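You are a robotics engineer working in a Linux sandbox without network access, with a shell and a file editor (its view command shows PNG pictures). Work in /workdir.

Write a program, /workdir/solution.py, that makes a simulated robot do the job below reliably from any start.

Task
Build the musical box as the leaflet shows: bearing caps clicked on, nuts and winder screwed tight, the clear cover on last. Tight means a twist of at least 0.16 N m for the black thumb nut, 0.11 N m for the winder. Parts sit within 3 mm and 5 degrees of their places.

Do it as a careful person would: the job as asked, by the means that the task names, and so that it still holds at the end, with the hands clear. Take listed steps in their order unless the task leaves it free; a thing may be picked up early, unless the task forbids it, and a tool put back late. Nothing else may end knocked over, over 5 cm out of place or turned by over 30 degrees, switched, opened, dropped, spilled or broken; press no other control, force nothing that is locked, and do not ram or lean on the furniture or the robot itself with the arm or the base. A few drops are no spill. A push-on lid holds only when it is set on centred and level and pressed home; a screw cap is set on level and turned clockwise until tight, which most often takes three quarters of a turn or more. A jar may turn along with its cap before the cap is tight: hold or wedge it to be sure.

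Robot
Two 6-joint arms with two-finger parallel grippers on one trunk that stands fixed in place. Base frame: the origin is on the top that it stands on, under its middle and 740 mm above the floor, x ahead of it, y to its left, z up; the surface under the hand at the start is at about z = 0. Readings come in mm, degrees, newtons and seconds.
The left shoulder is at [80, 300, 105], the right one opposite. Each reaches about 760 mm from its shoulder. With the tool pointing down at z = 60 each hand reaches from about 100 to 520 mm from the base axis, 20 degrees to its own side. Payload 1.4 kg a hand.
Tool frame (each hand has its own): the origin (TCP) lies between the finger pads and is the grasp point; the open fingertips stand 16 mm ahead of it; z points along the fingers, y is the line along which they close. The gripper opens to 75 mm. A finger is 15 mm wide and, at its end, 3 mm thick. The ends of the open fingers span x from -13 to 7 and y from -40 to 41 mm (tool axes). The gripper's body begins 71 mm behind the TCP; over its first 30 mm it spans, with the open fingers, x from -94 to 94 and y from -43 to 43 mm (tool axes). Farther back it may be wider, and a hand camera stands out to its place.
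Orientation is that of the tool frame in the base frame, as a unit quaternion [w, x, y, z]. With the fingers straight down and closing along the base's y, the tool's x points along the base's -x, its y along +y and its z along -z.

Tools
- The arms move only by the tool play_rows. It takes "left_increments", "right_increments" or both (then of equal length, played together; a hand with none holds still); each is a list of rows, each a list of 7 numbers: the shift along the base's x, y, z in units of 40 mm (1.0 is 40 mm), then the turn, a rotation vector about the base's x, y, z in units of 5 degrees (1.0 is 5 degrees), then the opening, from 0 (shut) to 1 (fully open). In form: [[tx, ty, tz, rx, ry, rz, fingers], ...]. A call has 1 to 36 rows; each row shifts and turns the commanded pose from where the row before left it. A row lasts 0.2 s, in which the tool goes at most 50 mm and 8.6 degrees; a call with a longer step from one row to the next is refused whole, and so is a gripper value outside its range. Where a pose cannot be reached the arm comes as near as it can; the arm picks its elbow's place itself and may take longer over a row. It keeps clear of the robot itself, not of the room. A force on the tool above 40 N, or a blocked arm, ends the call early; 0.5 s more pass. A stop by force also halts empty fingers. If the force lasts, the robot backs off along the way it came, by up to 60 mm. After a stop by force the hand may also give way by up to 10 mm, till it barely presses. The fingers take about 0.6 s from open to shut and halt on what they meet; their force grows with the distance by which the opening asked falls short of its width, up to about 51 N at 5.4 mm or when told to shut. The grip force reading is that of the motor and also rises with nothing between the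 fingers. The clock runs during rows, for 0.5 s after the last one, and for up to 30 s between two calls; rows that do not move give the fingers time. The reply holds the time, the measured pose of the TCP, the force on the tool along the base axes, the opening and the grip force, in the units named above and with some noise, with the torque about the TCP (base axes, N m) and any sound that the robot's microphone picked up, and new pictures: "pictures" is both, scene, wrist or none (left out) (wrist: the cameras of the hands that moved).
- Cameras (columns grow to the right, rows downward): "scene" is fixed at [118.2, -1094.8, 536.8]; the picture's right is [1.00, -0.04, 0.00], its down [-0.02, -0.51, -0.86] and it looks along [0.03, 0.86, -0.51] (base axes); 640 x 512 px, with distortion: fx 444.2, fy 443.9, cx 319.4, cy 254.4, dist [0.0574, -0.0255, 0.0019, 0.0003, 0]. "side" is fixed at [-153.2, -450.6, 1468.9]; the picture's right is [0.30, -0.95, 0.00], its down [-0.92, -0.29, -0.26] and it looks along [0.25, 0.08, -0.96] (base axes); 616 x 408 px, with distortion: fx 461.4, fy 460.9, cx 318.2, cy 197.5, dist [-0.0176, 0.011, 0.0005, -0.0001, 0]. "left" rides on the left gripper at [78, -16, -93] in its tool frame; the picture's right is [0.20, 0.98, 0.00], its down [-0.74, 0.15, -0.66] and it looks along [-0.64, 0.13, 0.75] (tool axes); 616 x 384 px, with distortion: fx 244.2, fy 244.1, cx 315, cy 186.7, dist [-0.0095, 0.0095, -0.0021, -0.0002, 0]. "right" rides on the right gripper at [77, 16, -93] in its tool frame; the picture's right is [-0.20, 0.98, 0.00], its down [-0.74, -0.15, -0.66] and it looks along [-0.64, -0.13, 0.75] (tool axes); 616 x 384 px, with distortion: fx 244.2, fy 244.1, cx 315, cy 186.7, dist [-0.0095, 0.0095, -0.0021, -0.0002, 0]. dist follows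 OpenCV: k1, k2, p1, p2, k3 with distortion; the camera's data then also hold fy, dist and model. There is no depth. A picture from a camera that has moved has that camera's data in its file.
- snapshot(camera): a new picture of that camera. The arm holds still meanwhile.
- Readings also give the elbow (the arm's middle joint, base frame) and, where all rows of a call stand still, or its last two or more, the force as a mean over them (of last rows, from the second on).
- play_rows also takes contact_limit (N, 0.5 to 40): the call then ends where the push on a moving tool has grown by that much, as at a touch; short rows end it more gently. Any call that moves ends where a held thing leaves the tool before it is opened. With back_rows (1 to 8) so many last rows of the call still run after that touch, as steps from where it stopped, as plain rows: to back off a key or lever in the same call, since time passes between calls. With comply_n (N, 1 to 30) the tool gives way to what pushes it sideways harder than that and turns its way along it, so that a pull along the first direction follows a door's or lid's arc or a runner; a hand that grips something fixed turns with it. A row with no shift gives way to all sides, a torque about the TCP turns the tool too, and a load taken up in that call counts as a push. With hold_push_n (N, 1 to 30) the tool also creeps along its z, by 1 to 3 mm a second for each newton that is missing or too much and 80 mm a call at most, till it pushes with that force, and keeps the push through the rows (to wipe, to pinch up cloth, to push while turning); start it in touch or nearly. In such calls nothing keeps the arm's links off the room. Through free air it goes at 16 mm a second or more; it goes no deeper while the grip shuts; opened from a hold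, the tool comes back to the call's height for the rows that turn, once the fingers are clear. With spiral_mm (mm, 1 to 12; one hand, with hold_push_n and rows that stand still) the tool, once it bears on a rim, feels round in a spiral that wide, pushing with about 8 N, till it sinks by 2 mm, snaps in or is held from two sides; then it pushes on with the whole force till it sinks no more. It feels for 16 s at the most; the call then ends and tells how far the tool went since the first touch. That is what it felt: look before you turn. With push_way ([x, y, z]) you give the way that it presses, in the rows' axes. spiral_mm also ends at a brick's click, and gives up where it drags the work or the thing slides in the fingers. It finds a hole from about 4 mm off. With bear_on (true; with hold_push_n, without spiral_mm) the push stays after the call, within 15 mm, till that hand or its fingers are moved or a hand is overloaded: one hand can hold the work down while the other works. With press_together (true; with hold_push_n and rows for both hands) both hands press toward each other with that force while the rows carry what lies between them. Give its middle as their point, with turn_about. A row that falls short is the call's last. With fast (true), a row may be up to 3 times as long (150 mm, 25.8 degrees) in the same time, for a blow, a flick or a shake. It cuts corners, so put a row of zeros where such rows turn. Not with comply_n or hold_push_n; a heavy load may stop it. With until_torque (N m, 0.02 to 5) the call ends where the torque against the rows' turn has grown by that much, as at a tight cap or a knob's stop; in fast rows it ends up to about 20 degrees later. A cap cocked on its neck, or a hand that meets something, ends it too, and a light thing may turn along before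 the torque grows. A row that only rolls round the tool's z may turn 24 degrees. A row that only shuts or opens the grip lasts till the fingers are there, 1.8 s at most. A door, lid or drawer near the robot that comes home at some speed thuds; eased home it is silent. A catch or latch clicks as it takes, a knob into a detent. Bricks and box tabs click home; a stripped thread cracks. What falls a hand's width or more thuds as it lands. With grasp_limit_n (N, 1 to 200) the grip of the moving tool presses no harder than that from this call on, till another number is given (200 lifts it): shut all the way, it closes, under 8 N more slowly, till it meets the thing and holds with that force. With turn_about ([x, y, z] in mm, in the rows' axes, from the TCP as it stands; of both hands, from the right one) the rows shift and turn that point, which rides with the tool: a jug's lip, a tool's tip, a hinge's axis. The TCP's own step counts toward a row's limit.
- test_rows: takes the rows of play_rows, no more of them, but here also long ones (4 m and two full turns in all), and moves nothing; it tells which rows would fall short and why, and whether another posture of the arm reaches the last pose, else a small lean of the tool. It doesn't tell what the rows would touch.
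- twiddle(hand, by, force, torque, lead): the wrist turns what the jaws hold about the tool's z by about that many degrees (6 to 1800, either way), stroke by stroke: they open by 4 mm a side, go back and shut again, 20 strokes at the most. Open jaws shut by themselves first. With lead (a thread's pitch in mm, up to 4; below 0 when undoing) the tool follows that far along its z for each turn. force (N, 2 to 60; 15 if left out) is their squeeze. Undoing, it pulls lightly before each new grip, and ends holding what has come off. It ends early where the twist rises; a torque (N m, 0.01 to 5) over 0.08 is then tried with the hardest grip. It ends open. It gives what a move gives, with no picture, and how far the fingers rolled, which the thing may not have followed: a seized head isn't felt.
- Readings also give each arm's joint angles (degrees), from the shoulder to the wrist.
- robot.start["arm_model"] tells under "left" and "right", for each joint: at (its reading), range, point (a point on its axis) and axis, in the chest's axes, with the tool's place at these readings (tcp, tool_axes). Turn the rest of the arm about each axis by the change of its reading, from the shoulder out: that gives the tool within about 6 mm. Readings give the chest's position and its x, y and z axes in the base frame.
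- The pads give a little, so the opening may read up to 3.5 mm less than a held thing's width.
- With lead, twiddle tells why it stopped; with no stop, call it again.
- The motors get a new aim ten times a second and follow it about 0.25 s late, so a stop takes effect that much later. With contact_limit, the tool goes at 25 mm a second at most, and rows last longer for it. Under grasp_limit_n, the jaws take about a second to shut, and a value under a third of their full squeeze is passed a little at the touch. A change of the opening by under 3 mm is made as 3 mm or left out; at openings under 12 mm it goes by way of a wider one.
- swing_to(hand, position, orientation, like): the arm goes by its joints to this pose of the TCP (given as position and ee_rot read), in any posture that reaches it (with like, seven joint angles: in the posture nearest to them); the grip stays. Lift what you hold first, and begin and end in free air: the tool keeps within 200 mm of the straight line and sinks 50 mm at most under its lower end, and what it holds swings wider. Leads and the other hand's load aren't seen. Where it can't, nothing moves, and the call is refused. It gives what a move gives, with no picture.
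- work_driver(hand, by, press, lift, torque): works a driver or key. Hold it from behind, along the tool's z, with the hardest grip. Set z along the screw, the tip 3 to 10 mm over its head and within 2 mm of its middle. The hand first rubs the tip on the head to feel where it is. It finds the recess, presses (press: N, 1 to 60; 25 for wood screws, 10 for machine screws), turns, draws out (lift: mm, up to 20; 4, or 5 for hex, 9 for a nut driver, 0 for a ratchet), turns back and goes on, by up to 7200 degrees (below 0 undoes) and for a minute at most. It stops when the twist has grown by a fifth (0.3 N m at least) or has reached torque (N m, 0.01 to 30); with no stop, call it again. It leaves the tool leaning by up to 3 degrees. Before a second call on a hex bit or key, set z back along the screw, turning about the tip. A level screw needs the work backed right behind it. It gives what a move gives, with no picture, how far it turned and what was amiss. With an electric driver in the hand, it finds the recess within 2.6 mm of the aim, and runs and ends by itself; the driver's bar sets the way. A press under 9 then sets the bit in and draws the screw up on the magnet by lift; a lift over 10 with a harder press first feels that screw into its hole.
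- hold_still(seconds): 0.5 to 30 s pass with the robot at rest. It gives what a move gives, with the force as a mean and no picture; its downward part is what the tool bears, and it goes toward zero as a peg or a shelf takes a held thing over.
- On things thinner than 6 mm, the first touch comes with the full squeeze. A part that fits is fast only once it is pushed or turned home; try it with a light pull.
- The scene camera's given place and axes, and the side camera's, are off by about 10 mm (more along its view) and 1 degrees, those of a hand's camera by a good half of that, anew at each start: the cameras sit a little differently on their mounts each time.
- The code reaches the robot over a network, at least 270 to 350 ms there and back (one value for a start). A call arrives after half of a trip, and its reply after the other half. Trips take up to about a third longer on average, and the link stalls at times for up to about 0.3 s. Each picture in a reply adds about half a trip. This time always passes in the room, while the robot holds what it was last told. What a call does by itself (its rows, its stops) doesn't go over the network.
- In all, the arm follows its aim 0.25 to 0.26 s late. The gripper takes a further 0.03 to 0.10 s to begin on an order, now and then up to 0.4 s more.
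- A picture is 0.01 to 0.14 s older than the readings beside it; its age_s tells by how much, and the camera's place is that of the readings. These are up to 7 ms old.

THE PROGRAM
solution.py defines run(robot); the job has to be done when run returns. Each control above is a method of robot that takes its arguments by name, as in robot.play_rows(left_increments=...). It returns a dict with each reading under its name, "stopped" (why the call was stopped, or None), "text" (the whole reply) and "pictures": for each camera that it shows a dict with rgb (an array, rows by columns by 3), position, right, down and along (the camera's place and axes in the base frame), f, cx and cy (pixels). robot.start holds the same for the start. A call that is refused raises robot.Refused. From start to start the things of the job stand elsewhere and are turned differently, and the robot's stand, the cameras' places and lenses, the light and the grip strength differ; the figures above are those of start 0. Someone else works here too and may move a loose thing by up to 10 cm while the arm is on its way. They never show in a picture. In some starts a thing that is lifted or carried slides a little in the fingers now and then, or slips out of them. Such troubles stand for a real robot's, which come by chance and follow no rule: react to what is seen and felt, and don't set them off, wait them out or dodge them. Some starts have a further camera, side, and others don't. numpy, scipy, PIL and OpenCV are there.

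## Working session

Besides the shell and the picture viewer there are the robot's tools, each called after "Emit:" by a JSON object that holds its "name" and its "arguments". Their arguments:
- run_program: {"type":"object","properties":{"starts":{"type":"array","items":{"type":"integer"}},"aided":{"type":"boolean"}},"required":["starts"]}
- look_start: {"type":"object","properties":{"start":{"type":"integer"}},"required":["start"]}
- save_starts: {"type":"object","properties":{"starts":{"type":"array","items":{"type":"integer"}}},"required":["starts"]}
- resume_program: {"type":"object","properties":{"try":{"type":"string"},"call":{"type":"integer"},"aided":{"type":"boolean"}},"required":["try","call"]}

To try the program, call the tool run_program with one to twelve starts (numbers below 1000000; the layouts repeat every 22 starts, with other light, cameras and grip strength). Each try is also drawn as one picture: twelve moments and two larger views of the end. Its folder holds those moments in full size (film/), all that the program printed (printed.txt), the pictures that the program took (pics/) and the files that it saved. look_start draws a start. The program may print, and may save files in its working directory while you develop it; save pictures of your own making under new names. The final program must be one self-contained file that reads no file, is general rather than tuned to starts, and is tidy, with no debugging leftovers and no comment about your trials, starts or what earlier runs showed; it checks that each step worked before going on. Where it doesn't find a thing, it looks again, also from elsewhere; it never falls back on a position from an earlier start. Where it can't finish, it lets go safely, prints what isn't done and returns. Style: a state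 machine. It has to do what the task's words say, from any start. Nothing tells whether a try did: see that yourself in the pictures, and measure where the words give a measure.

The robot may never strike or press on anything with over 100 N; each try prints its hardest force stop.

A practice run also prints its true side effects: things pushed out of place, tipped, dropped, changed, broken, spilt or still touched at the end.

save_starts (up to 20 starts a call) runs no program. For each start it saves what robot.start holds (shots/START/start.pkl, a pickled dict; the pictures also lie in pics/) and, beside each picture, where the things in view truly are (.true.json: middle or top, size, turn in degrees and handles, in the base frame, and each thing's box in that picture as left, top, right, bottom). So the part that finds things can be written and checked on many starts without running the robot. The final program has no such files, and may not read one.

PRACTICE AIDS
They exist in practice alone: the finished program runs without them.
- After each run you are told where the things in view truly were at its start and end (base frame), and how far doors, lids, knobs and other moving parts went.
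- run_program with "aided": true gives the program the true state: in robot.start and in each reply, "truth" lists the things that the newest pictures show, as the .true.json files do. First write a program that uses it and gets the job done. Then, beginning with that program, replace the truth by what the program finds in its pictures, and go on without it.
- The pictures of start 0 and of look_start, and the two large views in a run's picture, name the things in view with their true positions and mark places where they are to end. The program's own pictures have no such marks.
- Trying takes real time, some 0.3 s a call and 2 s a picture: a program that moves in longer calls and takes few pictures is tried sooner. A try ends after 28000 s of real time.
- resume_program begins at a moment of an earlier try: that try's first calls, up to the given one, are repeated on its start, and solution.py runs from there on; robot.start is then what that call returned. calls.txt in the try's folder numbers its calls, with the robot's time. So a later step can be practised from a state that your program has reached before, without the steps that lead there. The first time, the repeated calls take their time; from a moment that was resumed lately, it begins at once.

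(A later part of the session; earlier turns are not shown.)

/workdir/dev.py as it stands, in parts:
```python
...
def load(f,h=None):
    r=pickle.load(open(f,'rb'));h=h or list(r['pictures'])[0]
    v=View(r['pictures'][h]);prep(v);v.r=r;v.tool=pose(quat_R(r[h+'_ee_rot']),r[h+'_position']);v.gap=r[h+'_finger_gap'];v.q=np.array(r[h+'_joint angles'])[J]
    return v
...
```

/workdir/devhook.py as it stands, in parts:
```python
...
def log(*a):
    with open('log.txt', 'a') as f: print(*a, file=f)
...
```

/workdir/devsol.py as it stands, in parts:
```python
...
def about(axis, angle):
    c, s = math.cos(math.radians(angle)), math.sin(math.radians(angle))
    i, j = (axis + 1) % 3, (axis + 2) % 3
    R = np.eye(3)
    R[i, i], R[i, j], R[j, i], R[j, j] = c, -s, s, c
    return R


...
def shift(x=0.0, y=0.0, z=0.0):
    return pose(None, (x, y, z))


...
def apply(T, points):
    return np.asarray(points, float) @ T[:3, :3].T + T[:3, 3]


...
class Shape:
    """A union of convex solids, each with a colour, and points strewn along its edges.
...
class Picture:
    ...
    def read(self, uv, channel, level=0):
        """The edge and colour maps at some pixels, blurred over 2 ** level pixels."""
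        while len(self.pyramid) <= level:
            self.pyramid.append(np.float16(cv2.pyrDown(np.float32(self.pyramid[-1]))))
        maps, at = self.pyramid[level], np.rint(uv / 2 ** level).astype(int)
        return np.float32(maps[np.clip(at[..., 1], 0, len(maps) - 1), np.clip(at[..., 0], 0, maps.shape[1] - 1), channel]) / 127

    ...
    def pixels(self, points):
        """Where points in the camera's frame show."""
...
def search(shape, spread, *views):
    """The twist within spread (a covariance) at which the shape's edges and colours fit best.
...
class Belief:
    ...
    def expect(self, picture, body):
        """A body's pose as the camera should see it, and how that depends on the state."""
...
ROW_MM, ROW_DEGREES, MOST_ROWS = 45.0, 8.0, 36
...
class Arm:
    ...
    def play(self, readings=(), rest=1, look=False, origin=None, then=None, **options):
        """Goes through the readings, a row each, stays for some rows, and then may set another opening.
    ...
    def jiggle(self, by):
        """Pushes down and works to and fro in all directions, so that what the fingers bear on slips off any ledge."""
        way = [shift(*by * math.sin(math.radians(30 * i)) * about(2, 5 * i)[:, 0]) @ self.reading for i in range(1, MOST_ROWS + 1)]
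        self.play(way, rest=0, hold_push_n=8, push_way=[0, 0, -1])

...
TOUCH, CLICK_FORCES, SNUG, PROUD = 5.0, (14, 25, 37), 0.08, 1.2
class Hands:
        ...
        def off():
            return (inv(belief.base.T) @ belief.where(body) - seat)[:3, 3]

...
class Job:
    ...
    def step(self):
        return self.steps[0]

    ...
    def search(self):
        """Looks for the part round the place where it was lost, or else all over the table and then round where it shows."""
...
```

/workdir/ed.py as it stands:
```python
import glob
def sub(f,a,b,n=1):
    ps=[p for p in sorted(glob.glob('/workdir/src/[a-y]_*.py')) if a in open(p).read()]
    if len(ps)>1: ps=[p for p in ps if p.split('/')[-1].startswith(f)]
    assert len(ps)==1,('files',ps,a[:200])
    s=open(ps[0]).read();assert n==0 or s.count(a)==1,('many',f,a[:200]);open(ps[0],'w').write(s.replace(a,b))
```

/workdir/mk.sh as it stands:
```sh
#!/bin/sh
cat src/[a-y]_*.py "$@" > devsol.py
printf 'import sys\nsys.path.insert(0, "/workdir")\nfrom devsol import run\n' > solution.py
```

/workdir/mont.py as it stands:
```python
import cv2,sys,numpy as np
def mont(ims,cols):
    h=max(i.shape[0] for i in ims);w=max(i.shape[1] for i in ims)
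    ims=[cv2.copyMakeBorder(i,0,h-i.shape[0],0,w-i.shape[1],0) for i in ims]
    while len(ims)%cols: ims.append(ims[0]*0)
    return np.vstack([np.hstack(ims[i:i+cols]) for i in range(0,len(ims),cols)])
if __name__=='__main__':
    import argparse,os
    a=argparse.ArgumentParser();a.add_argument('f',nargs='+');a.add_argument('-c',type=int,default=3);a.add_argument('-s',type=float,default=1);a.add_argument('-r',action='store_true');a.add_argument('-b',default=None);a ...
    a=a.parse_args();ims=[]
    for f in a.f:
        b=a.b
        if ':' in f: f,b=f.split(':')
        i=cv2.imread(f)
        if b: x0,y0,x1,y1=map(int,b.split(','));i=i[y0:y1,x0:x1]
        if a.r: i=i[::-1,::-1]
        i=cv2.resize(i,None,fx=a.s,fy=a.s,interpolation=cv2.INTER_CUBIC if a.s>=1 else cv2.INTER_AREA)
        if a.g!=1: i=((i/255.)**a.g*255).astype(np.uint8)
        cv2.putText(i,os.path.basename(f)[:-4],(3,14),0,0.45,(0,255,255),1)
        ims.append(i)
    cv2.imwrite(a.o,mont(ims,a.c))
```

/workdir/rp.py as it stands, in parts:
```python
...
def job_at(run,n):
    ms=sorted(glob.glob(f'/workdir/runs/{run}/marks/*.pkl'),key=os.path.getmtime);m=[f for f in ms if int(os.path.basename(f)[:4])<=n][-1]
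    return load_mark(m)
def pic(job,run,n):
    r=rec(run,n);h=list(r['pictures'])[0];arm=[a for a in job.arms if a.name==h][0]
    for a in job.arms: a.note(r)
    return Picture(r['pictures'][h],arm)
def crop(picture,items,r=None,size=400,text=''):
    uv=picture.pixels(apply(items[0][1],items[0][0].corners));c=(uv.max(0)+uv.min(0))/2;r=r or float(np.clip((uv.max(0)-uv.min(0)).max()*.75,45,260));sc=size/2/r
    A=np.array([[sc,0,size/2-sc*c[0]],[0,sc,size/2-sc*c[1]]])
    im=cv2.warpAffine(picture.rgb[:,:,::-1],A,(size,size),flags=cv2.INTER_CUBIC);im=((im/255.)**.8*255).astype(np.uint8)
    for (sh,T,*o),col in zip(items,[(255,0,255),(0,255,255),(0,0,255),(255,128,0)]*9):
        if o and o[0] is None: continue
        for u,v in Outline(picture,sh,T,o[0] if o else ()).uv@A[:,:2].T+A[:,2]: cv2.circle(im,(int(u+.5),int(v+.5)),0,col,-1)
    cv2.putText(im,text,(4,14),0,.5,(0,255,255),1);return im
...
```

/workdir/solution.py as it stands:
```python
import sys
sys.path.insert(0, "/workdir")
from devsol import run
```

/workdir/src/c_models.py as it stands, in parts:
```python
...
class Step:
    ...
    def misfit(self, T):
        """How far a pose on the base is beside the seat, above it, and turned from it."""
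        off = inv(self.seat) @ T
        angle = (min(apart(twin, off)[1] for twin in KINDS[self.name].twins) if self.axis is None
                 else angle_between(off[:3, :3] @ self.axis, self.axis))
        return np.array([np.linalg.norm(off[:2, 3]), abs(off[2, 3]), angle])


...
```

View /workdir/v/a.png

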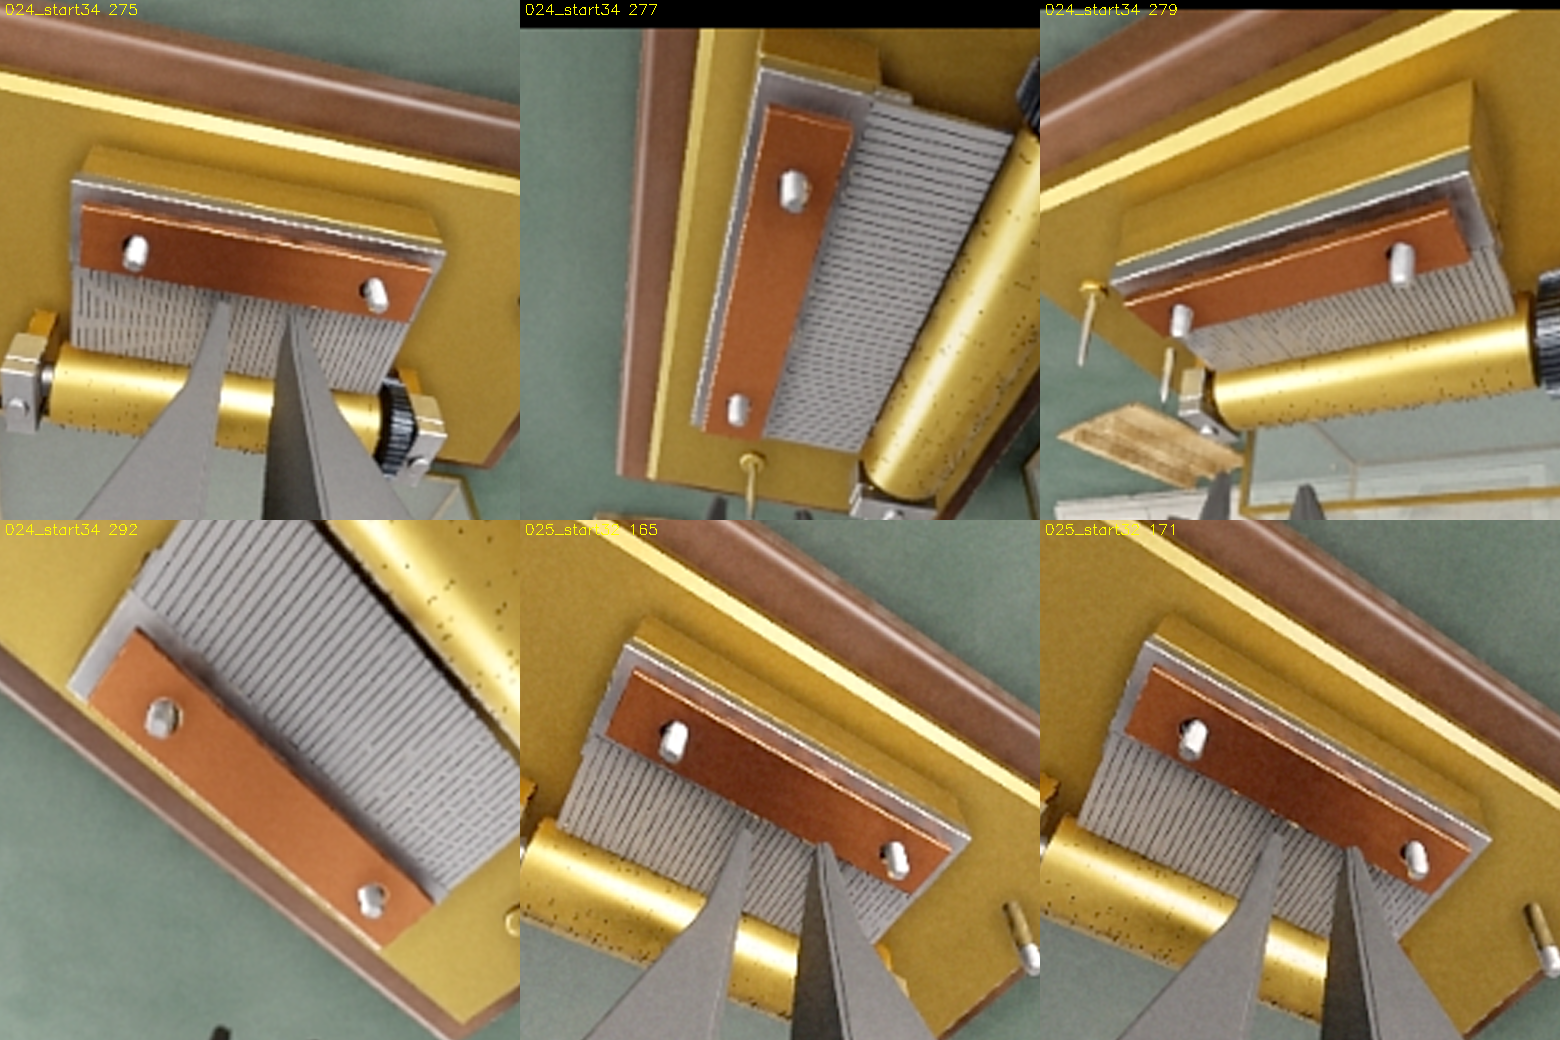

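```bash
cd /workdir && cat > t1.py <<'E'
exec(open('rp.py').read())
import re
out=[]
for run in ('021_start32','021_start34','020_start45','020_start46','020_start67'):
    L=open(f'runs/{run}/log.txt').read()
    m=re.search(r'== INSERT bar .*call (\d+)',L); m2=re.search(r'== INSERT comb .*call (\d+)',L)
    if not m2: continue
    last=int(m2.group(1))
    for f in sorted(glob.glob(f'runs/{run}/rec/0*.pkl')):
        n=int(f[-8:-4])
        if n<25 or n>last: continue
        r=pickle.load(open(f,'rb'))[2]
        if not r['pictures']: continue
        h=list(r['pictures'])[0];c=np.array(r['pictures'][h]['position'])
        out.append((run,n,c))
res=[]
jobs={}
for run,n,c in out:
    if run not in jobs: jobs[run]=job_at(run,n+30)
    B=jobs[run].belief
    for s in STUDS:
        P=apply(B.base.T,(*s,62));d=c-P
        res.append((np.linalg.norm(d)/max(.2,np.hypot(*d[:2])/np.linalg.norm(d)),run,n,s))
res.sort();ims=[]
for d,run,n,s in res[:60]:
    job=job_at(run,n);p=pic(job,run,n);B=job.belief;T=B.expect(p,B.base)[0]
    uv=p.pixels(apply(T,[(*s,62)]))[0]
    if not(25<uv[0]<590 and 25<uv[1]<360): continue
    sh=Shape([('',rod(3,52.3,73,*s))])
    ims.append(crop(p,[(sh,T,None)],r=32,size=380,text=f'{run} {n} {d:.0f}'))
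    if len(ims)==8: break
cv2.imwrite('v/a.png',mont(ims,4))
E
python t1.py
```

```text
(no output)
```

View /workdir/v/a.png

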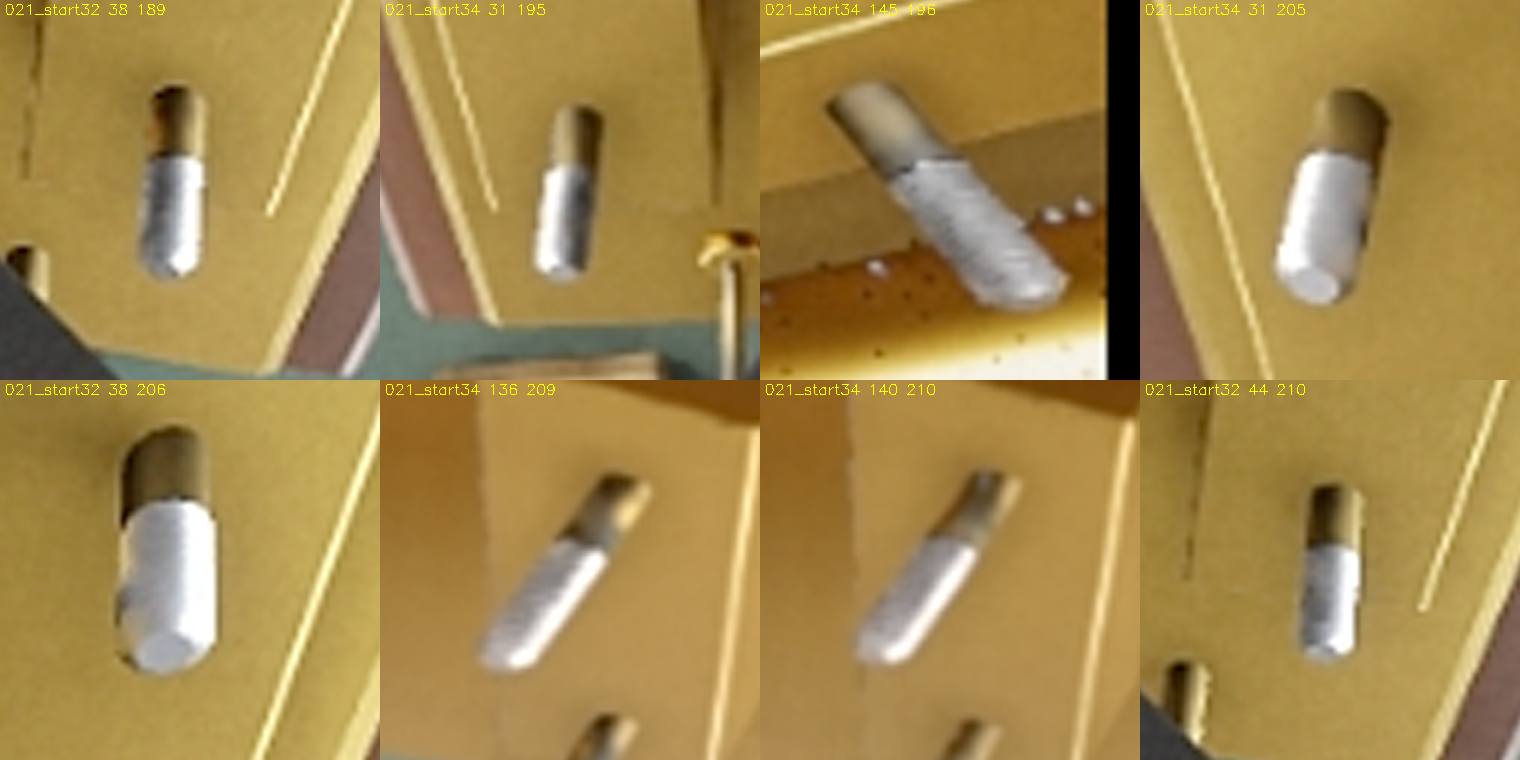

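```bash
cd /workdir && cat > exp1.py <<'E'
import json
V=json.load(open('/workdir/dev.json'))['variant']
def jig(self,by):
    for amp,force,dirs in V:
        way=[shift(*amp*math.sin(math.radians(30*i))*about(2,dirs[(i-1)*len(dirs)//36])[:,0])@self.reading for i in range(1,37)]
        self.play(way,rest=0,hold_push_n=force,push_way=[0,0,-1])
Arm.jiggle=jig
job.steps=job.steps[:1]; job.progress.presses=2; job.progress.faults=5
E
cat > dev.json <<'E'
{"resume":{"34":"024_start34/marks/0292_press.pkl"},"patch":"exec(open('/workdir/exp1.py').read(),{**globals(),'job':job})","variant":[[3,4,[90]],[6,4,[90]],[6,4,[0]],[6,8,[90]],[9,8,[90]],[6,8,[0]]]}
E
```

```text
(no output)
```

Emit:
{"name": "resume_program", "arguments": {"try": "024_start34", "call": 292}}

```text
start 34: the program ran to its end; ended at 744 s after 17 calls; force stops 0; side effects: none; picture: runs/026_start34/film.png
truly, at the start (base frame, mm): pinned cylinder middle [216.0, -91.0, 20.0], turned -85.0 degrees; steel comb middle [421.0, -87.0, 17.0], turned -77.0 degrees; copper clamp bar middle [480.0, -73.0, 16.0], turned -77.0 degrees; spring barrel middle [108.0, -46.0, 11.0], turned 178.0 degrees; governor wheel middle [369.0, -187.0, 9.0], turned -28.0 degrees; air brake middle [96.0, -146.0, 12.0], turned -178.0 degrees; clear cover middle [442.0, 155.0, 50.0], turned -91.0 degrees; bearing cap middle [314.0, -105.0, 5.0], turned -178.0 degrees; bearing cap middle [320.0, -33.0, 5.0], turned 29.0 degrees; black thumb nut middle [349.0, -267.0, 7.0], turned 43.0 degrees; black thumb nut middle [416.0, -311.0, 7.0], turned -64.0 degrees; winder middle [161.0, -293.0, 6.0], turned -132.0 degrees; key block middle [412.0, 438.0, 29.0], turned -90.0 degrees; key block middle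 [255.0, 438.0, 29.0], turned -90.0 degrees; musical box base middle [275.0, 140.0, 37.0], turned -90.0 degrees; comb rest middle [440.0, -83.0, 7.0], turned -77.0 degrees
truly, at the end (base frame, mm): pinned cylinder middle [298.0, 136.0, 58.0], turned -90.0 degrees; steel comb middle [254.0, 134.0, 56.0], turned -90.0 degrees; copper clamp bar middle [238.0, 134.0, 61.0], turned 90.0 degrees; spring barrel middle [108.0, -46.0, 11.0], turned 178.0 degrees; governor wheel middle [369.0, -187.0, 9.0], turned -28.0 degrees; air brake middle [96.0, -146.0, 12.0], turned -178.0 degrees; clear cover middle [442.0, 155.0, 50.0], turned -91.0 degrees; bearing cap middle [297.0, 202.0, 64.0], turned 90.0 degrees; bearing cap middle [297.0, 73.0, 64.0], turned -89.0 degrees; black thumb nut middle [349.0, -267.0, 7.0], turned 43.0 degrees; black thumb nut middle [416.0, -311.0, 7.0], turned -64.0 degrees; winder middle [161.0, -293.0, 6.0], turned -132.0 degrees; key block middle [255.0, 438.0, 29.0], turned -90.0 degrees; black piano key middle [190.0, 585.0, 15.0], turned -180.0 degrees; black piano key middle [232.0, 585.0, 15.0], turned -180.0 degrees; black piano key middle [274.0, 585.0, 15.0], turned -180.0 degrees
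The musical box is built.
```

```bash
cd /workdir && grep -v "meas\|wide\|spot" runs/026_start34/log.txt | cut -c1-170 | head -24
```

```text
== PRESS bar  [call 292, setbacks 2, cpu 1, rss 131]
#294 t680 l n20 [ 17.2   8.5 -38.4   4.4   4.6 149.8] pictu=wrist -> p [237.5, 127.3, 112.6] F [0.6, 0.9, 0.6] M [0.0, -0.01, -0.02] gap 13.7 0.2  stops so far: 1, the ha
#295 t682 l n3 [  1.5  -0.6 -20.9   0.4  -0.1   0.6]  -> p [237.8, 126.5, 92.1] F [1.1, 0.1, 0.8] M [0.04, 0.03, -0.01] gap 13.7 0.0  stops so far: 1, the hardest at 41 N
#296 t684 l n2 [ 1.2  0.1 -1.4  0.  -0.2  0.2] conta=15.0 -> p [240.0, 126.4, 89.6] F [-0.6, -0.3, -0.2] M [0.03, 0.0, 0.03] gap 13.7 0.0  stops so far: 1, the hardest at
#297 t685 l n2 [-1.   0.2  1.1  0.1  0.1 -0.2] conta=15.0 -> p [239.5, 125.8, 89.8] F [-0.2, 0.7, -0.8] M [-0.02, -0.01, 0.02] gap 13.7 0.0  stops so far: 1, the hardest 
#298 t686 l n2 [-0.5  0.8  0.9 -0.3  0.  -0.1] conta=15.0 -> p [239.1, 127.1, 90.7] F [0.1, -1.2, -0.7] M [0.01, 0.04, 0.0] gap 13.7 0.1  stops so far: 1, the hardest at 
#299 t688 l n9 [ -0.1  -0.8 -14.8  -0.2   0.   -0.2] conta=5.0 -> p [239.1, 127.2, 82.8] F [0.2, -0.5, 2.6] M [0.0, -0.03, -0.03] gap 13.7 0.1 STOP row 7 (left hand): the
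#300 t696 l n36 [ 0. -0.  0.  0.  0.  0.] hold_=4 push_=[0, 0, -1] -> p [239.2, 126.9, 82.5] F [1.6, -0.7, 7.9] M [0.0, 0.02, -0.02] gap 13.7 0.1  stops so far: 1, the ha
#301 t704 l n36 [ 0. -0.  0.  0.  0.  0.] hold_=4 push_=[0, 0, -1] -> p [237.9, 128.4, 80.6] F [2.1, 0.3, 6.5] M [-0.01, 0.03, 0.03] gap 13.7 0.1  stops so far: 1, the ha
#302 t712 l n36 [-0.  0.  0.  0.  0.  0.] hold_=4 push_=[0, 0, -1] -> p [238.4, 127.3, 80.6] F [-1.3, 0.1, 2.6] M [-0.01, 0.0, 0.01] gap 13.7 0.1  stops so far: 1, the ha
#303 t720 l n36 [ 0. -0.  0.  0.  0.  0.] hold_=8 push_=[0, 0, -1] -> p [238.0, 126.7, 80.6] F [2.6, -0.8, 10.8] M [0.08, 0.0, -0.02] gap 13.7 0.0  stops so far: 1, the h
#304 t728 l n36 [0. 0. 0. 0. 0. 0.] hold_=8 push_=[0, 0, -1] -> p [238.2, 126.5, 80.7] F [2.2, -1.9, 10.9] M [0.13, 0.02, -0.02] gap 13.7 0.1  stops so far: 1, the hardes
#305 t737 l n36 [-0.  0.  0.  0.  0.  0.] hold_=8 push_=[0, 0, -1] -> p [238.2, 126.4, 80.8] F [-0.4, -0.5, 5.7] M [0.08, 0.03, 0.02] gap 13.7 0.1  stops so far: 1, the h
#306 t738 l n4 [ 0.1  0.5 30.1  0.  -0.   0. ] pictu=wrist -> p [238.5, 126.2, 108.6] F [-0.3, -0.4, -0.4] M [0.01, 0.01, -0.02] gap 13.7 0.0  stops so far: 1, the hardes
== VERIFY bar  [call 306, setbacks 2, cpu 2, rss 158]
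    insp [-0.28 -0.45  0.02  0.04  1.95  0.11] [(0.83, np.float64(0.59), 0.87)]
    JUDGE NEXT_STEP [-0.28 -0.45  0.02] misfit [0.52 0.02 1.96]
== NEXT_STEP   [call 306, setbacks 2, cpu 3, rss 160]
== FINISH   [call 306, setbacks 0, cpu 3, rss 160]
#307 t741 l n5 [ 0.   0.5 30.   0.  -0.   0. ]  -> p [240.5, 127.4, 137.9] F [0.0, 0.6, -0.3] M [0.0, 0.01, 0.03] gap 13.7 0.0  stops so far: 1, the hardest at 41 N
#309 t744 l n9 [-65.8 336.4  32.1   2.4  -0.4  52.6]  -> p [173.8, 466.3, 171.9] F [0.6, 0.4, 0.5] M [-0.01, 0.01, 0.03] gap 13.7 0.1  stops so far: 1, the hardest at 41 
```

```bash
cd /workdir && PYTHONPATH=/workdir python - <<'E'
from ed import sub
sub('f','''    def jiggle(self, by):
        """Pushes down and works to and fro in all directions, so that what the fingers bear on slips off any ledge."""
        way = [shift(*by * math.sin(math.radians(30 * i)) * about(2, 5 * i)[:, 0]) @ self.reading for i in range(1, MOST_ROWS + 1)]
        self.play(way, rest=0, hold_push_n=8, push_way=[0, 0, -1])
''','''    def jiggle(self, across, along):
        """Pushes down and rubs to and fro along the base, drifting across it, so that what the fingers bear on slips off any ledge."""
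        phases = np.linspace(0, 2 * math.pi, MOST_ROWS + 1)[1:]
        offsets = [self.belief.base.T[:3, :2] @ (across * math.sin(phase), along * math.sin(3 * phase)) for phase in phases]
        self.play([shift(*offset) @ self.reading for offset in offsets], rest=0, hold_push_n=5, push_way=[0, 0, -1])
''')
sub('j','''        elif bottom < 0 and off()[2] > PROUD and not step.thread:
            arm.jiggle(2)''','''        elif bottom < 0 and off()[2] > PROUD and not step.thread:
            arm.jiggle(2, 3)''')
sub('j','''            arm.jiggle(3)''','''            arm.jiggle(2.5, 6)''')
sub('k','''        fast = progress.fastened or not (step.thread or step.clicks and presses)
''','''        proud = step.clicks or step.catches and step.misfit(seen)[1] > PROUD
        fast = progress.fastened or not (step.thread or proud and presses)
''')
E
./mk.sh devhook.py
cat > dev.json <<'E'
{"resume":{"34":"021_start34/marks/0160_verify.pkl"},"patch":"job.steps=job.steps[:2]"}
E
```

```text
(no output)
```

Emit:
{"name": "resume_program", "arguments": {"try": "021_start34", "call": 160}}

```text
start 34: the program ran to its end; ended at 642 s after 113 calls; force stops 0; side effects: none; picture: runs/027_start34/film.png
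truly, at the start (base frame, mm): pinned cylinder middle [216.0, -91.0, 20.0], turned -85.0 degrees; steel comb middle [421.0, -87.0, 17.0], turned -77.0 degrees; copper clamp bar middle [480.0, -73.0, 16.0], turned -77.0 degrees; spring barrel middle [108.0, -46.0, 11.0], turned 178.0 degrees; governor wheel middle [369.0, -187.0, 9.0], turned -28.0 degrees; air brake middle [96.0, -146.0, 12.0], turned -178.0 degrees; clear cover middle [442.0, 155.0, 50.0], turned -91.0 degrees; bearing cap middle [314.0, -105.0, 5.0], turned -178.0 degrees; bearing cap middle [320.0, -33.0, 5.0], turned 29.0 degrees; black thumb nut middle [349.0, -267.0, 7.0], turned 43.0 degrees; black thumb nut middle [416.0, -311.0, 7.0], turned -64.0 degrees; winder middle [161.0, -293.0, 6.0], turned -132.0 degrees; key block middle [412.0, 438.0, 29.0], turned -90.0 degrees; key block middle [255.0, 438.0, 29.0], turned -90.0 degrees; musical box base middle [275.0, 140.0, 37.0], turned -90.0 degrees; comb rest middle [440.0, -83.0, 7.0], turned -77.0 degrees
truly, at the end (base frame, mm): pinned cylinder middle [298.0, 136.0, 58.0], turned -90.0 degrees; steel comb middle [254.0, 135.0, 56.0], turned -90.0 degrees; copper clamp bar middle [239.0, 135.0, 61.0], turned 90.0 degrees; spring barrel middle [108.0, -46.0, 11.0], turned 178.0 degrees; governor wheel middle [369.0, -187.0, 9.0], turned -28.0 degrees; air brake middle [96.0, -146.0, 12.0], turned -178.0 degrees; clear cover middle [442.0, 155.0, 50.0], turned -91.0 degrees; bearing cap middle [297.0, 202.0, 64.0], turned 90.0 degrees; bearing cap middle [297.0, 73.0, 64.0], turned -89.0 degrees; black thumb nut middle [349.0, -267.0, 7.0], turned 43.0 degrees; black thumb nut middle [416.0, -311.0, 7.0], turned -64.0 degrees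; winder middle [161.0, -293.0, 6.0], turned -132.0 degrees; key block middle [255.0, 438.0, 29.0], turned -90.0 degrees; black piano key middle [190.0, 585.0, 15.0], turned -180.0 degrees; black piano key middle [232.0, 585.0, 15.0], turned -180.0 degrees; black piano key middle [274.0, 585.0, 15.0], turned -180.0 degrees
setback at call 185 grasp bar it slipped out of the fingers
setback at call 232 insert bar it slipped out of the fingers
The musical box is built.
```

```bash
cd /workdir && grep "hold_\|JUDGE\|SETBACK\|== PRESS\|STOP" runs/027_start34/log.txt | cut -c1-170 | head -40
```

```text
    JUDGE PRESS [-0.23 -0.57  7.1 ] misfit [0.62 7.1  9.01]
== PRESS comb  [call 166, setbacks 0, cpu 4, rss 190]
#170 t435 l n15 [ -0.6  -0.6 -26.5  -0.1  -0.1   0. ] conta=5.0 -> p [228.7, 126.0, 77.2] F [0.1, 0.3, -0.8] M [-0.03, 0.03, -0.01] gap 14.4 0.1 STOP row 13 (left hand): 
#171 t443 l n36 [0. 0. 0. 0. 0. 0.] hold_=5 push_=[0, 0, -1] -> p [228.6, 126.1, 76.8] F [1.5, -0.3, 6.5] M [0.03, 0.03, -0.01] gap 14.4 0.1  
    JUDGE NEXT_STEP [-0.25 -0.54  0.2 ] misfit [0.6  0.2  1.31]
#185 t463 r n3 [ 0.  -0.1 30.  -0.   0.  -0. ] pictu=wrist -> p [482.5, -71.3, 63.3] F [-0.5, -0.2, 0.2] M [-0.02, -0.01, 0.02] gap 0.0 41.6 STOP row 3 (right hand): the 
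!! SETBACK it slipped out of the fingers @ play < probe < glide < lift < take < grasp
#214 t519 r n7 [ -0.1  -0.3 -11.4  -0.    0.   -0. ] conta=4.0 -> p [140.2, 57.4, 22.3] F [0.1, -1.3, 0.7] M [0.02, -0.04, 0.01] gap 16.7 59.7 STOP row 7 (right hand): th
#225 t540 l n5 [ -0.4  -0.1 -15.5  -0.1  -0.   -0.2] conta=5.0 pictu=wrist -> p [142.6, 34.1, 20.9] F [0.3, 1.0, 0.5] M [-0.01, 0.0, -0.01] gap 31.5 0.1 STOP row 4 (left 
#232 t548 l n7 [92.9 89.3 58.   1.3  0.5 20.6] pictu=wrist -> p [213.7, 131.9, 166.1] F [-0.5, 2.4, -0.5] M [-0.03, -0.03, 0.01] gap 0.0 42.1 STOP row 4 (left hand): the 
!! SETBACK it slipped out of the fingers @ play < follow < move < travel < insert < insert
#248 t588 l n6 [  0.7  -0.2 -16.    0.   -0.    0.1] conta=5.0 pictu=wrist -> p [119.8, 78.3, 21.5] F [-0.1, -0.5, 0.1] M [0.07, 0.01, 0.0] gap 31.2 0.1 STOP row 5 (left 
#259 t605 l n7 [ -0.   -0.3 -12.6   0.    0.   -0. ] conta=6.0 -> p [235.2, 123.6, 79.9] F [-1.0, 0.2, -0.5] M [0.0, 0.02, -0.02] gap 16.7 59.9 STOP row 7 (left hand): th
#260 t613 l n36 [ 0.  0. -0.  0.  0.  0.] hold_=5 push_=[0, 0, -1] -> p [235.6, 125.1, 77.4] F [-0.7, -2.1, 7.0] M [0.09, -0.04, 0.0] gap 16.7 60.3  
== PRESS bar  [call 262, setbacks 2, cpu 33, rss 241]
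#268 t626 l n7 [ -0.5   0.  -11.4   0.1  -0.1  -0.3] conta=5.0 -> p [238.7, 126.6, 81.3] F [0.6, 0.4, -0.3] M [0.02, 0.01, 0.0] gap 13.7 0.0 STOP row 6 (left hand): the f
#269 t634 l n36 [ 0. -0.  0.  0.  0.  0.] hold_=5 push_=[0, 0, -1] -> p [238.1, 127.4, 80.8] F [2.3, 0.0, 6.8] M [0.02, 0.0, -0.02] gap 13.7 0.1  
    JUDGE NEXT_STEP [ 0.36  0.29 -0.27] misfit [0.46 0.27 0.62]
```

```bash
cd /workdir && echo '{}' > dev.json && cp -r src old/src_2255
```

```text
(no output)
```

Emit:
{"name": "run_program", "arguments": {"starts": [33,35,37,38]}}

```text
start 33: the program ran to its end; ended at 1437 s after 596 calls; force stops 0; side effects: none; picture: runs/028_start33/film.png
truly, at the start (base frame, mm): pinned cylinder middle [88.0, -144.0, 19.0], turned -33.0 degrees; steel comb middle [375.0, -200.0, 17.0], turned -90.0 degrees; copper clamp bar middle [436.0, -200.0, 16.0], turned -90.0 degrees; spring barrel middle [263.0, -266.0, 11.0], turned 69.0 degrees; governor wheel middle [261.0, -176.0, 9.0], turned -65.0 degrees; air brake middle [413.0, -365.0, 12.0], turned 147.0 degrees; clear cover middle [444.0, 51.0, 50.0], turned -90.0 degrees; bearing cap middle [211.0, -332.0, 5.0], turned -137.0 degrees; bearing cap middle [389.0, -99.0, 5.0], turned 0.0 degrees; black thumb nut middle [359.0, -309.0, 7.0], turned -70.0 degrees; black thumb nut middle [295.0, -322.0, 7.0], turned -178.0 degrees; winder middle [465.0, -117.0, 6.0], turned 148.0 degrees; key block middle [412.0, 338.0, 29.0], turned -90.0 degrees; comb rest middle [395.0, -200.0, 7.0], turned -90.0 degrees; key block middle [255.0, 338.0, 29.0], turned -90.0 degrees; black piano key middle [358.0, 485.0, 15.0], turned -180.0 degrees
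truly, at the end (base frame, mm): pinned cylinder middle [295.0, 35.0, 58.0], turned -89.0 degrees; steel comb middle [251.0, 33.0, 56.0], turned -89.0 degrees; copper clamp bar middle [238.0, 33.0, 61.0], turned 91.0 degrees; spring barrel middle [247.0, 129.0, 45.0], turned -23.0 degrees; governor wheel middle [297.0, -53.0, 43.0], turned -81.0 degrees; air brake middle [253.0, -54.0, 49.0], turned -89.0 degrees; clear cover middle [274.0, 38.0, 74.0], turned -89.0 degrees; bearing cap middle [293.0, 101.0, 64.0], turned -88.0 degrees; bearing cap middle [296.0, -28.0, 64.0], turned -89.0 degrees; black thumb nut middle [236.0, 65.0, 69.0], turned -16.0 degrees; black thumb nut middle [238.0, 1.0, 69.0], turned -125.0 degrees; winder middle [247.0, 128.0, 71.0], turned -55.0 degrees; black piano key middle [190.0, 485.0, 15.0], turned -180.0 degrees; key block middle [255.0, 338.0, 29.0], turned -90.0 degrees; black piano key middle [358.0, 485.0, 15.0], turned -180.0 degrees; front strip middle [403.0, 510.0, 12.0], turned -90.0 degrees
setback at call 52 grasp cylinder it is not where it was
setback at call 298 set_down bar it slipped out of the fingers
The musical box is built.

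start 35: the program ran to its end; ended at 1371 s after 624 calls; force stops 0; side effects: none; picture: runs/028_start35/film.png
truly, at the start (base frame, mm): pinned cylinder middle [89.0, -110.0, 15.0], turned 24.0 degrees; steel comb middle [325.0, -100.0, 17.0], turned -90.0 degrees; copper clamp bar middle [386.0, -100.0, 16.0], turned -90.0 degrees; spring barrel middle [339.0, -221.0, 11.0], turned 82.0 degrees; governor wheel middle [95.0, 62.0, 9.0], turned -27.0 degrees; air brake middle [438.0, -109.0, 12.0], turned -40.0 degrees; clear cover middle [398.0, 140.0, 50.0], turned -90.0 degrees; bearing cap middle [263.0, -174.0, 5.0], turned -18.0 degrees; bearing cap middle [412.0, -19.0, 5.0], turned 10.0 degrees; black thumb nut middle [137.0, -233.0, 7.0], turned -54.0 degrees; black thumb nut middle [282.0, -277.0, 7.0], turned -20.0 degrees; winder middle [249.0, -103.0, 6.0], turned -54.0 degrees; key block middle [362.0, 438.0, 29.0], turned -90.0 degrees; comb rest middle [345.0, -100.0, 7.0], turned -90.0 degrees; musical box base middle [225.0, 140.0, 37.0], turned -90.0 degrees; key block middle [205.0, 438.0, 29.0], turned -90.0 degrees
truly, at the end (base frame, mm): pinned cylinder middle [246.0, 136.0, 58.0], turned -89.0 degrees; steel comb middle [203.0, 134.0, 56.0], turned -89.0 degrees; copper clamp bar middle [187.0, 134.0, 61.0], turned 90.0 degrees; spring barrel middle [199.0, 229.0, 45.0], turned 55.0 degrees; governor wheel middle [247.0, 48.0, 43.0], turned -100.0 degrees; air brake middle [203.0, 47.0, 49.0], turned -90.0 degrees; clear cover middle [225.0, 139.0, 74.0], turned -89.0 degrees; bearing cap middle [247.0, 72.0, 64.0], turned 90.0 degrees; bearing cap middle [245.0, 201.0, 64.0], turned -88.0 degrees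; black thumb nut middle [188.0, 166.0, 69.0], turned -96.0 degrees; black thumb nut middle [188.0, 102.0, 69.0], turned 40.0 degrees; winder middle [199.0, 229.0, 71.0], turned -119.0 degrees; key block middle [205.0, 438.0, 29.0], turned -90.0 degrees; black piano key middle [182.0, 585.0, 15.0], turned -180.0 degrees; black piano key middle [224.0, 585.0, 15.0], turned -180.0 degrees; black piano key middle [140.0, 585.0, 15.0], turned -180.0 degrees
setback at call 281 grasp nut the arm fell short
setback at call 302 grasp nut the arm was stopped on its way
The musical box is built.

start 37: the program ran to its end; ended at 1463 s after 654 calls; force stops 0; side effects: none; picture: runs/028_start37/film.png
truly, at the start (base frame, mm): pinned cylinder middle [31.0, -103.0, 15.0], turned 16.0 degrees; steel comb middle [373.0, -101.0, 17.0], turned -93.0 degrees; copper clamp bar middle [434.0, -105.0, 16.0], turned -93.0 degrees; spring barrel middle [425.0, -241.0, 11.0], turned 5.0 degrees; governor wheel middle [283.0, -257.0, 9.0], turned 151.0 degrees; air brake middle [286.0, -62.0, 12.0], turned 150.0 degrees; clear cover middle [443.0, 127.0, 50.0], turned -89.0 degrees; bearing cap middle [475.0, -168.0, 5.0], turned -179.0 degrees; bearing cap middle [71.0, -171.0, 5.0], turned 177.0 degrees; black thumb nut middle [179.0, -191.0, 7.0], turned 122.0 degrees; black thumb nut middle [398.0, -303.0, 7.0], turned -132.0 degrees; winder middle [310.0, -198.0, 6.0], turned -43.0 degrees; key block middle [412.0, 438.0, 29.0], turned -90.0 degrees; key block middle [255.0, 438.0, 29.0], turned -90.0 degrees; musical box base middle [275.0, 140.0, 37.0], turned -90.0 degrees; comb rest middle [393.0, -102.0, 7.0], turned -93.0 degrees
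truly, at the end (base frame, mm): pinned cylinder middle [297.0, 136.0, 58.0], turned -90.0 degrees; steel comb middle [253.0, 135.0, 56.0], turned -90.0 degrees; copper clamp bar middle [238.0, 136.0, 61.0], turned 90.0 degrees; spring barrel middle [251.0, 231.0, 45.0], turned 82.0 degrees; governor wheel middle [296.0, 48.0, 43.0], turned 164.0 degrees; air brake middle [252.0, 49.0, 49.0], turned 90.0 degrees; clear cover middle [275.0, 141.0, 74.0], turned -91.0 degrees; bearing cap middle [297.0, 73.0, 64.0], turned -90.0 degrees; bearing cap middle [297.0, 202.0, 64.0], turned 90.0 degrees; black thumb nut middle [239.0, 168.0, 69.0], turned -74.0 degrees; black thumb nut middle [239.0, 104.0, 69.0], turned 141.0 degrees; winder middle [251.0, 231.0, 71.0], turned -43.0 degrees; key block middle [255.0, 438.0, 29.0], turned -90.0 degrees; black piano key middle [190.0, 585.0, 15.0], turned -180.0 degrees; black piano key middle [232.0, 585.0, 15.0], turned -180.0 degrees; black piano key middle [274.0, 585.0, 15.0], turned -180.0 degrees
setback at call 291 set_down bar it slipped out of the fingers
setback at call 354 grasp nut the fingers met something on their way down
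setback at call 371 grasp nut it is not where it was
The musical box is built.

start 38: the program ran to its end; ended at 1492 s after 668 calls; force stops 0; side effects: none; picture: runs/028_start38/film.png
truly, at the start (base frame, mm): pinned cylinder middle [118.0, -32.0, 20.0], turned -77.0 degrees; steel comb middle [383.0, -122.0, 17.0], turned -91.0 degrees; copper clamp bar middle [443.0, -124.0, 16.0], turned -91.0 degrees; spring barrel middle [215.0, -160.0, 11.0], turned -122.0 degrees; governor wheel middle [242.0, -41.0, 9.0], turned 117.0 degrees; air brake middle [328.0, -285.0, 12.0], turned -26.0 degrees; clear cover middle [448.0, 140.0, 50.0], turned -90.0 degrees; bearing cap middle [419.0, -262.0, 5.0], turned 175.0 degrees; bearing cap middle [432.0, -13.0, 5.0], turned 4.0 degrees; black thumb nut middle [290.0, -188.0, 7.0], turned -150.0 degrees; black thumb nut middle [200.0, -242.0, 7.0], turned -83.0 degrees; winder middle [50.0, -156.0, 6.0], turned 122.0 degrees; key block middle [412.0, 438.0, 29.0], turned -90.0 degrees; comb rest middle [402.0, -123.0, 7.0], turned -91.0 degrees; key block middle [255.0, 438.0, 29.0], turned -90.0 degrees; musical box base middle [275.0, 140.0, 37.0], turned -90.0 degrees
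truly, at the end (base frame, mm): pinned cylinder middle [298.0, 136.0, 58.0], turned -90.0 degrees; steel comb middle [255.0, 135.0, 56.0], turned -90.0 degrees; copper clamp bar middle [240.0, 135.0, 61.0], turned -90.0 degrees; spring barrel middle [252.0, 230.0, 45.0], turned -83.0 degrees; governor wheel middle [297.0, 48.0, 43.0], turned -31.0 degrees; air brake middle [253.0, 48.0, 49.0], turned 89.0 degrees; clear cover middle [276.0, 141.0, 74.0], turned -90.0 degrees; bearing cap middle [297.0, 72.0, 64.0], turned -91.0 degrees; bearing cap middle [297.0, 201.0, 64.0], turned 90.0 degrees; black thumb nut middle [239.0, 103.0, 69.0], turned -58.0 degrees; black thumb nut middle [239.0, 167.0, 69.0], turned 171.0 degrees; winder middle [251.0, 230.0, 71.0], turned -104.0 degrees; key block middle [255.0, 438.0, 29.0], turned -90.0 degrees; black piano key middle [190.0, 585.0, 15.0], turned -180.0 degrees; black piano key middle [232.0, 585.0, 15.0], turned -180.0 degrees; black piano key middle [274.0, 585.0, 15.0], turned -180.0 degrees
setback at call 355 insert nut it slipped out of the fingers
setback at call 388 insert nut it does not go in
setback at call 592 insert brake it slipped out of the fingers
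The musical box is built.
```

```bash
cd /workdir && cat > rep.py <<'E'
import sys,re,glob
for d in sys.argv[1:]:
  for run in sorted(glob.glob(f'runs/{d}*')):
    L=open(run+'/log.txt').read().split('\n');print('##',run)
    out=[];cur=None;t=0
    for l in L:
        m=re.match(r'== (\w+) (\w*) +\[call (\d+)',l)
        mt=re.match(r'#\d+ t(\d+)',l)
        if mt:t=int(mt.group(1))
        if m:
            st=m.group(1)
            if st=='NEXT_STEP':
                cur=dict(name=m.group(2),call=m.group(3),t=t,st=[],turn=0,tq=[],cl=0,j='',notes=[]);out.append(cur)
            elif cur is not None and st not in('LOCATE','PLAN','VERIFY','RECOVER'): cur['st'].append(st[:2].lower() if st not in('SEARCH','SET_DOWN','SCREW') else {'SEARCH':'SEARCH','SET_DOWN':'sd','SCREW':'sc'}[st])
            continue
        if cur is None: continue
        if 'heard:' in l:
            h=re.search(r'heard:([^|]*)',l).group(1).strip()[:34];cur['notes'].append(h)
        if 'until' in l and st=='SCREW':
            a=re.search(r'\[([^\]]*)\]',l).group(1).split();
            if 'STOP' in l: cur['tq'].append(re.search(r'M \[([^\]]*)\]',l).group(1).split(',')[2].strip())
            else: cur['turn']-=float(a[5])
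        if 'JUDGE' in l: cur['j']+=re.search(r'misfit (.*)',l).group(1)
        if 'SETBACK' in l or 'ERROR' in l: cur['notes'].append('!'+l[11:45])
    for c,n in zip(out,out[1:]+[dict(t=t)]):
        if c['name']: print(f"{c['name']:8} #{c['call']:3} {n['t']-c['t']:4}s",' '.join(c['st']),c['j'],(f"turn {c['turn']:.0f} M {c['tq']}" if c['tq'] else ''),c['notes'] or '')
E
python rep.py 028
```

```text
## runs/028_start33
cylinder #45   136s gr SEARCH gr in [0.6  1.07 0.35]  ['!it is not where it was @ watch < t']
cap      #111  115s gr sd gr sd gr in [0.71 0.18 1.69]  ['snap']
cap      #183  123s gr sd gr sd gr in [0.19 1.03 1.96]  ['snap']
comb     #254   76s gr in pr [0.25 0.63 2.07]  
bar      #283  126s gr sd SEARCH gr in pr [1.02 0.85 1.98]  ['thud', '!it slipped out of the fingers @ pl']
nut      #336  226s gr in sc [0.05 0.5  1.74] turn 2028 M ['-0.03', '-0.03', '-0.03'] 
nut      #398  195s gr in sc [0.45 0.62 1.06] turn 1986 M ['-0.04', '-0.05', '-0.06'] 
barrel   #452   38s gr in [0.63 0.83 1.1 ]  
winder   #470  169s gr ha in sc [0.53 1.22 0.79] turn 905 M ['-0.12', '-0.07', '-0.17'] 
brake    #528   39s gr in [0.21 0.3  0.97]  
wheel    #552   40s gr in [1.15 0.46 0.9 ]  
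cover    #572   39s gr in [0.5  0.44 0.13]  
## runs/028_start35
cylinder #44    48s gr in [0.93 0.03 0.37]  
cap      #70   114s gr sd gr sd gr in [1.24 1.19 2.17]  ['snap']
cap      #134  112s gr sd gr sd gr in [0.76 1.04 1.6 ]  ['snap']
comb     #194   48s gr in pr [0.07 0.12 1.42]  
bar      #216   93s gr sd gr in pr [0.39 0.53 2.15]  
nut      #270  286s gr SEARCH gr gr sd gr in sc [0.31 0.03 2.05] turn 2011 M ['-0.05', '-0.02', '-0.11'] ['!the arm fell short @ play < probe ', '!the arm was stopped on its way @ f']
nut      #377  197s gr in sc [0.12 0.02 0.47] turn 2007 M ['-0.04', '-0.04', '-0.03'] 
barrel   #436   78s gr sd gr in [0.67 0.92 0.06]  
winder   #487  170s gr ha in sc [0.31 0.4  0.74] turn 1022 M ['-0.06', '-0.04', '0.02'] 
brake    #557   41s gr in [0.09 0.81 0.4 ]  
wheel    #580   38s gr in [0.6  1.06 0.16]  
cover    #600   33s gr in [0.46 0.03 0.19]  
## runs/028_start37
cylinder #44    46s gr in [0.32 0.44 0.07]  
cap      #73   136s gr sd gr sd gr in [0.45 0.85 1.96]  ['snap']
cap      #154  111s gr sd gr sd gr in [0.16 0.78 1.69]  ['snap']
comb     #220  105s gr sd gr in pr [0.69 0.02 1.39]  
bar      #273  142s gr sd SEARCH gr sd gr in pr [0.14 0.53 0.67]  ['!it slipped out of the fingers @ pl']
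nut      #347  274s gr SEARCH gr SEARCH gr in sc [0.29 1.1  0.57] turn 2030 M ['-0.05', '0.03', '-0.03'] ['!the fingers met something on their', '!it is not where it was @ watch < t']
nut      #435  213s gr in sc [0.44 1.08 0.48] turn 2008 M ['-0.01', '0.03', '-0.05'] 
barrel   #495   74s gr sd gr in [0.08 0.05 0.67]  
winder   #537  154s gr ha in sc [0.26 1.   1.7 ] turn 898 M ['-0.13', '-0.08', '-0.11'] 
brake    #598   29s gr in [0.3  0.09 0.44]  
wheel    #615   34s gr in [0.2  0.43 0.79]  
cover    #633   33s gr in [0.88 0.31 0.29]  
## runs/028_start38
cylinder #44    32s gr in [0.43 0.02 0.27]  
cap      #63   128s gr sd gr sd gr in [0.55 1.08 1.5 ]  ['snap']
cap      #129   85s gr sd gr in [0.55 1.01 1.01]  ['snap']
comb     #172   90s gr sd gr in pr [0.56 0.1  1.45]  
bar      #219   94s gr sd gr in pr [0.52 0.69 1.41]  
nut      #267  229s gr sd gr in sc [0.16 0.49 1.15] turn 2035 M ['-0.03', '-0.02', '-0.04'] 
nut      #343  322s gr in SEARCH gr in in sc [0.28 0.36 0.87] turn 1999 M ['-0.05', '-0.02', '-0.02'] ['!it slipped out of the fingers @ pl', '!it does not go in @ insert < inser']
barrel   #436   39s gr in [0.66 1.15 0.73]  
winder   #453  213s gr sd gr ha in sc [0.22 0.14 0.56] turn 1025 M ['-0.07', '-0.05', '-0.08'] 
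brake    #579   73s gr in SEARCH gr in [0.12 0.23 0.99]  ['!it slipped out of the fingers @ pl']
wheel    #619   45s gr in [0.73 0.73 0.31]  
cover    #643   33s gr in [0.67 0.43 0.26]  
```

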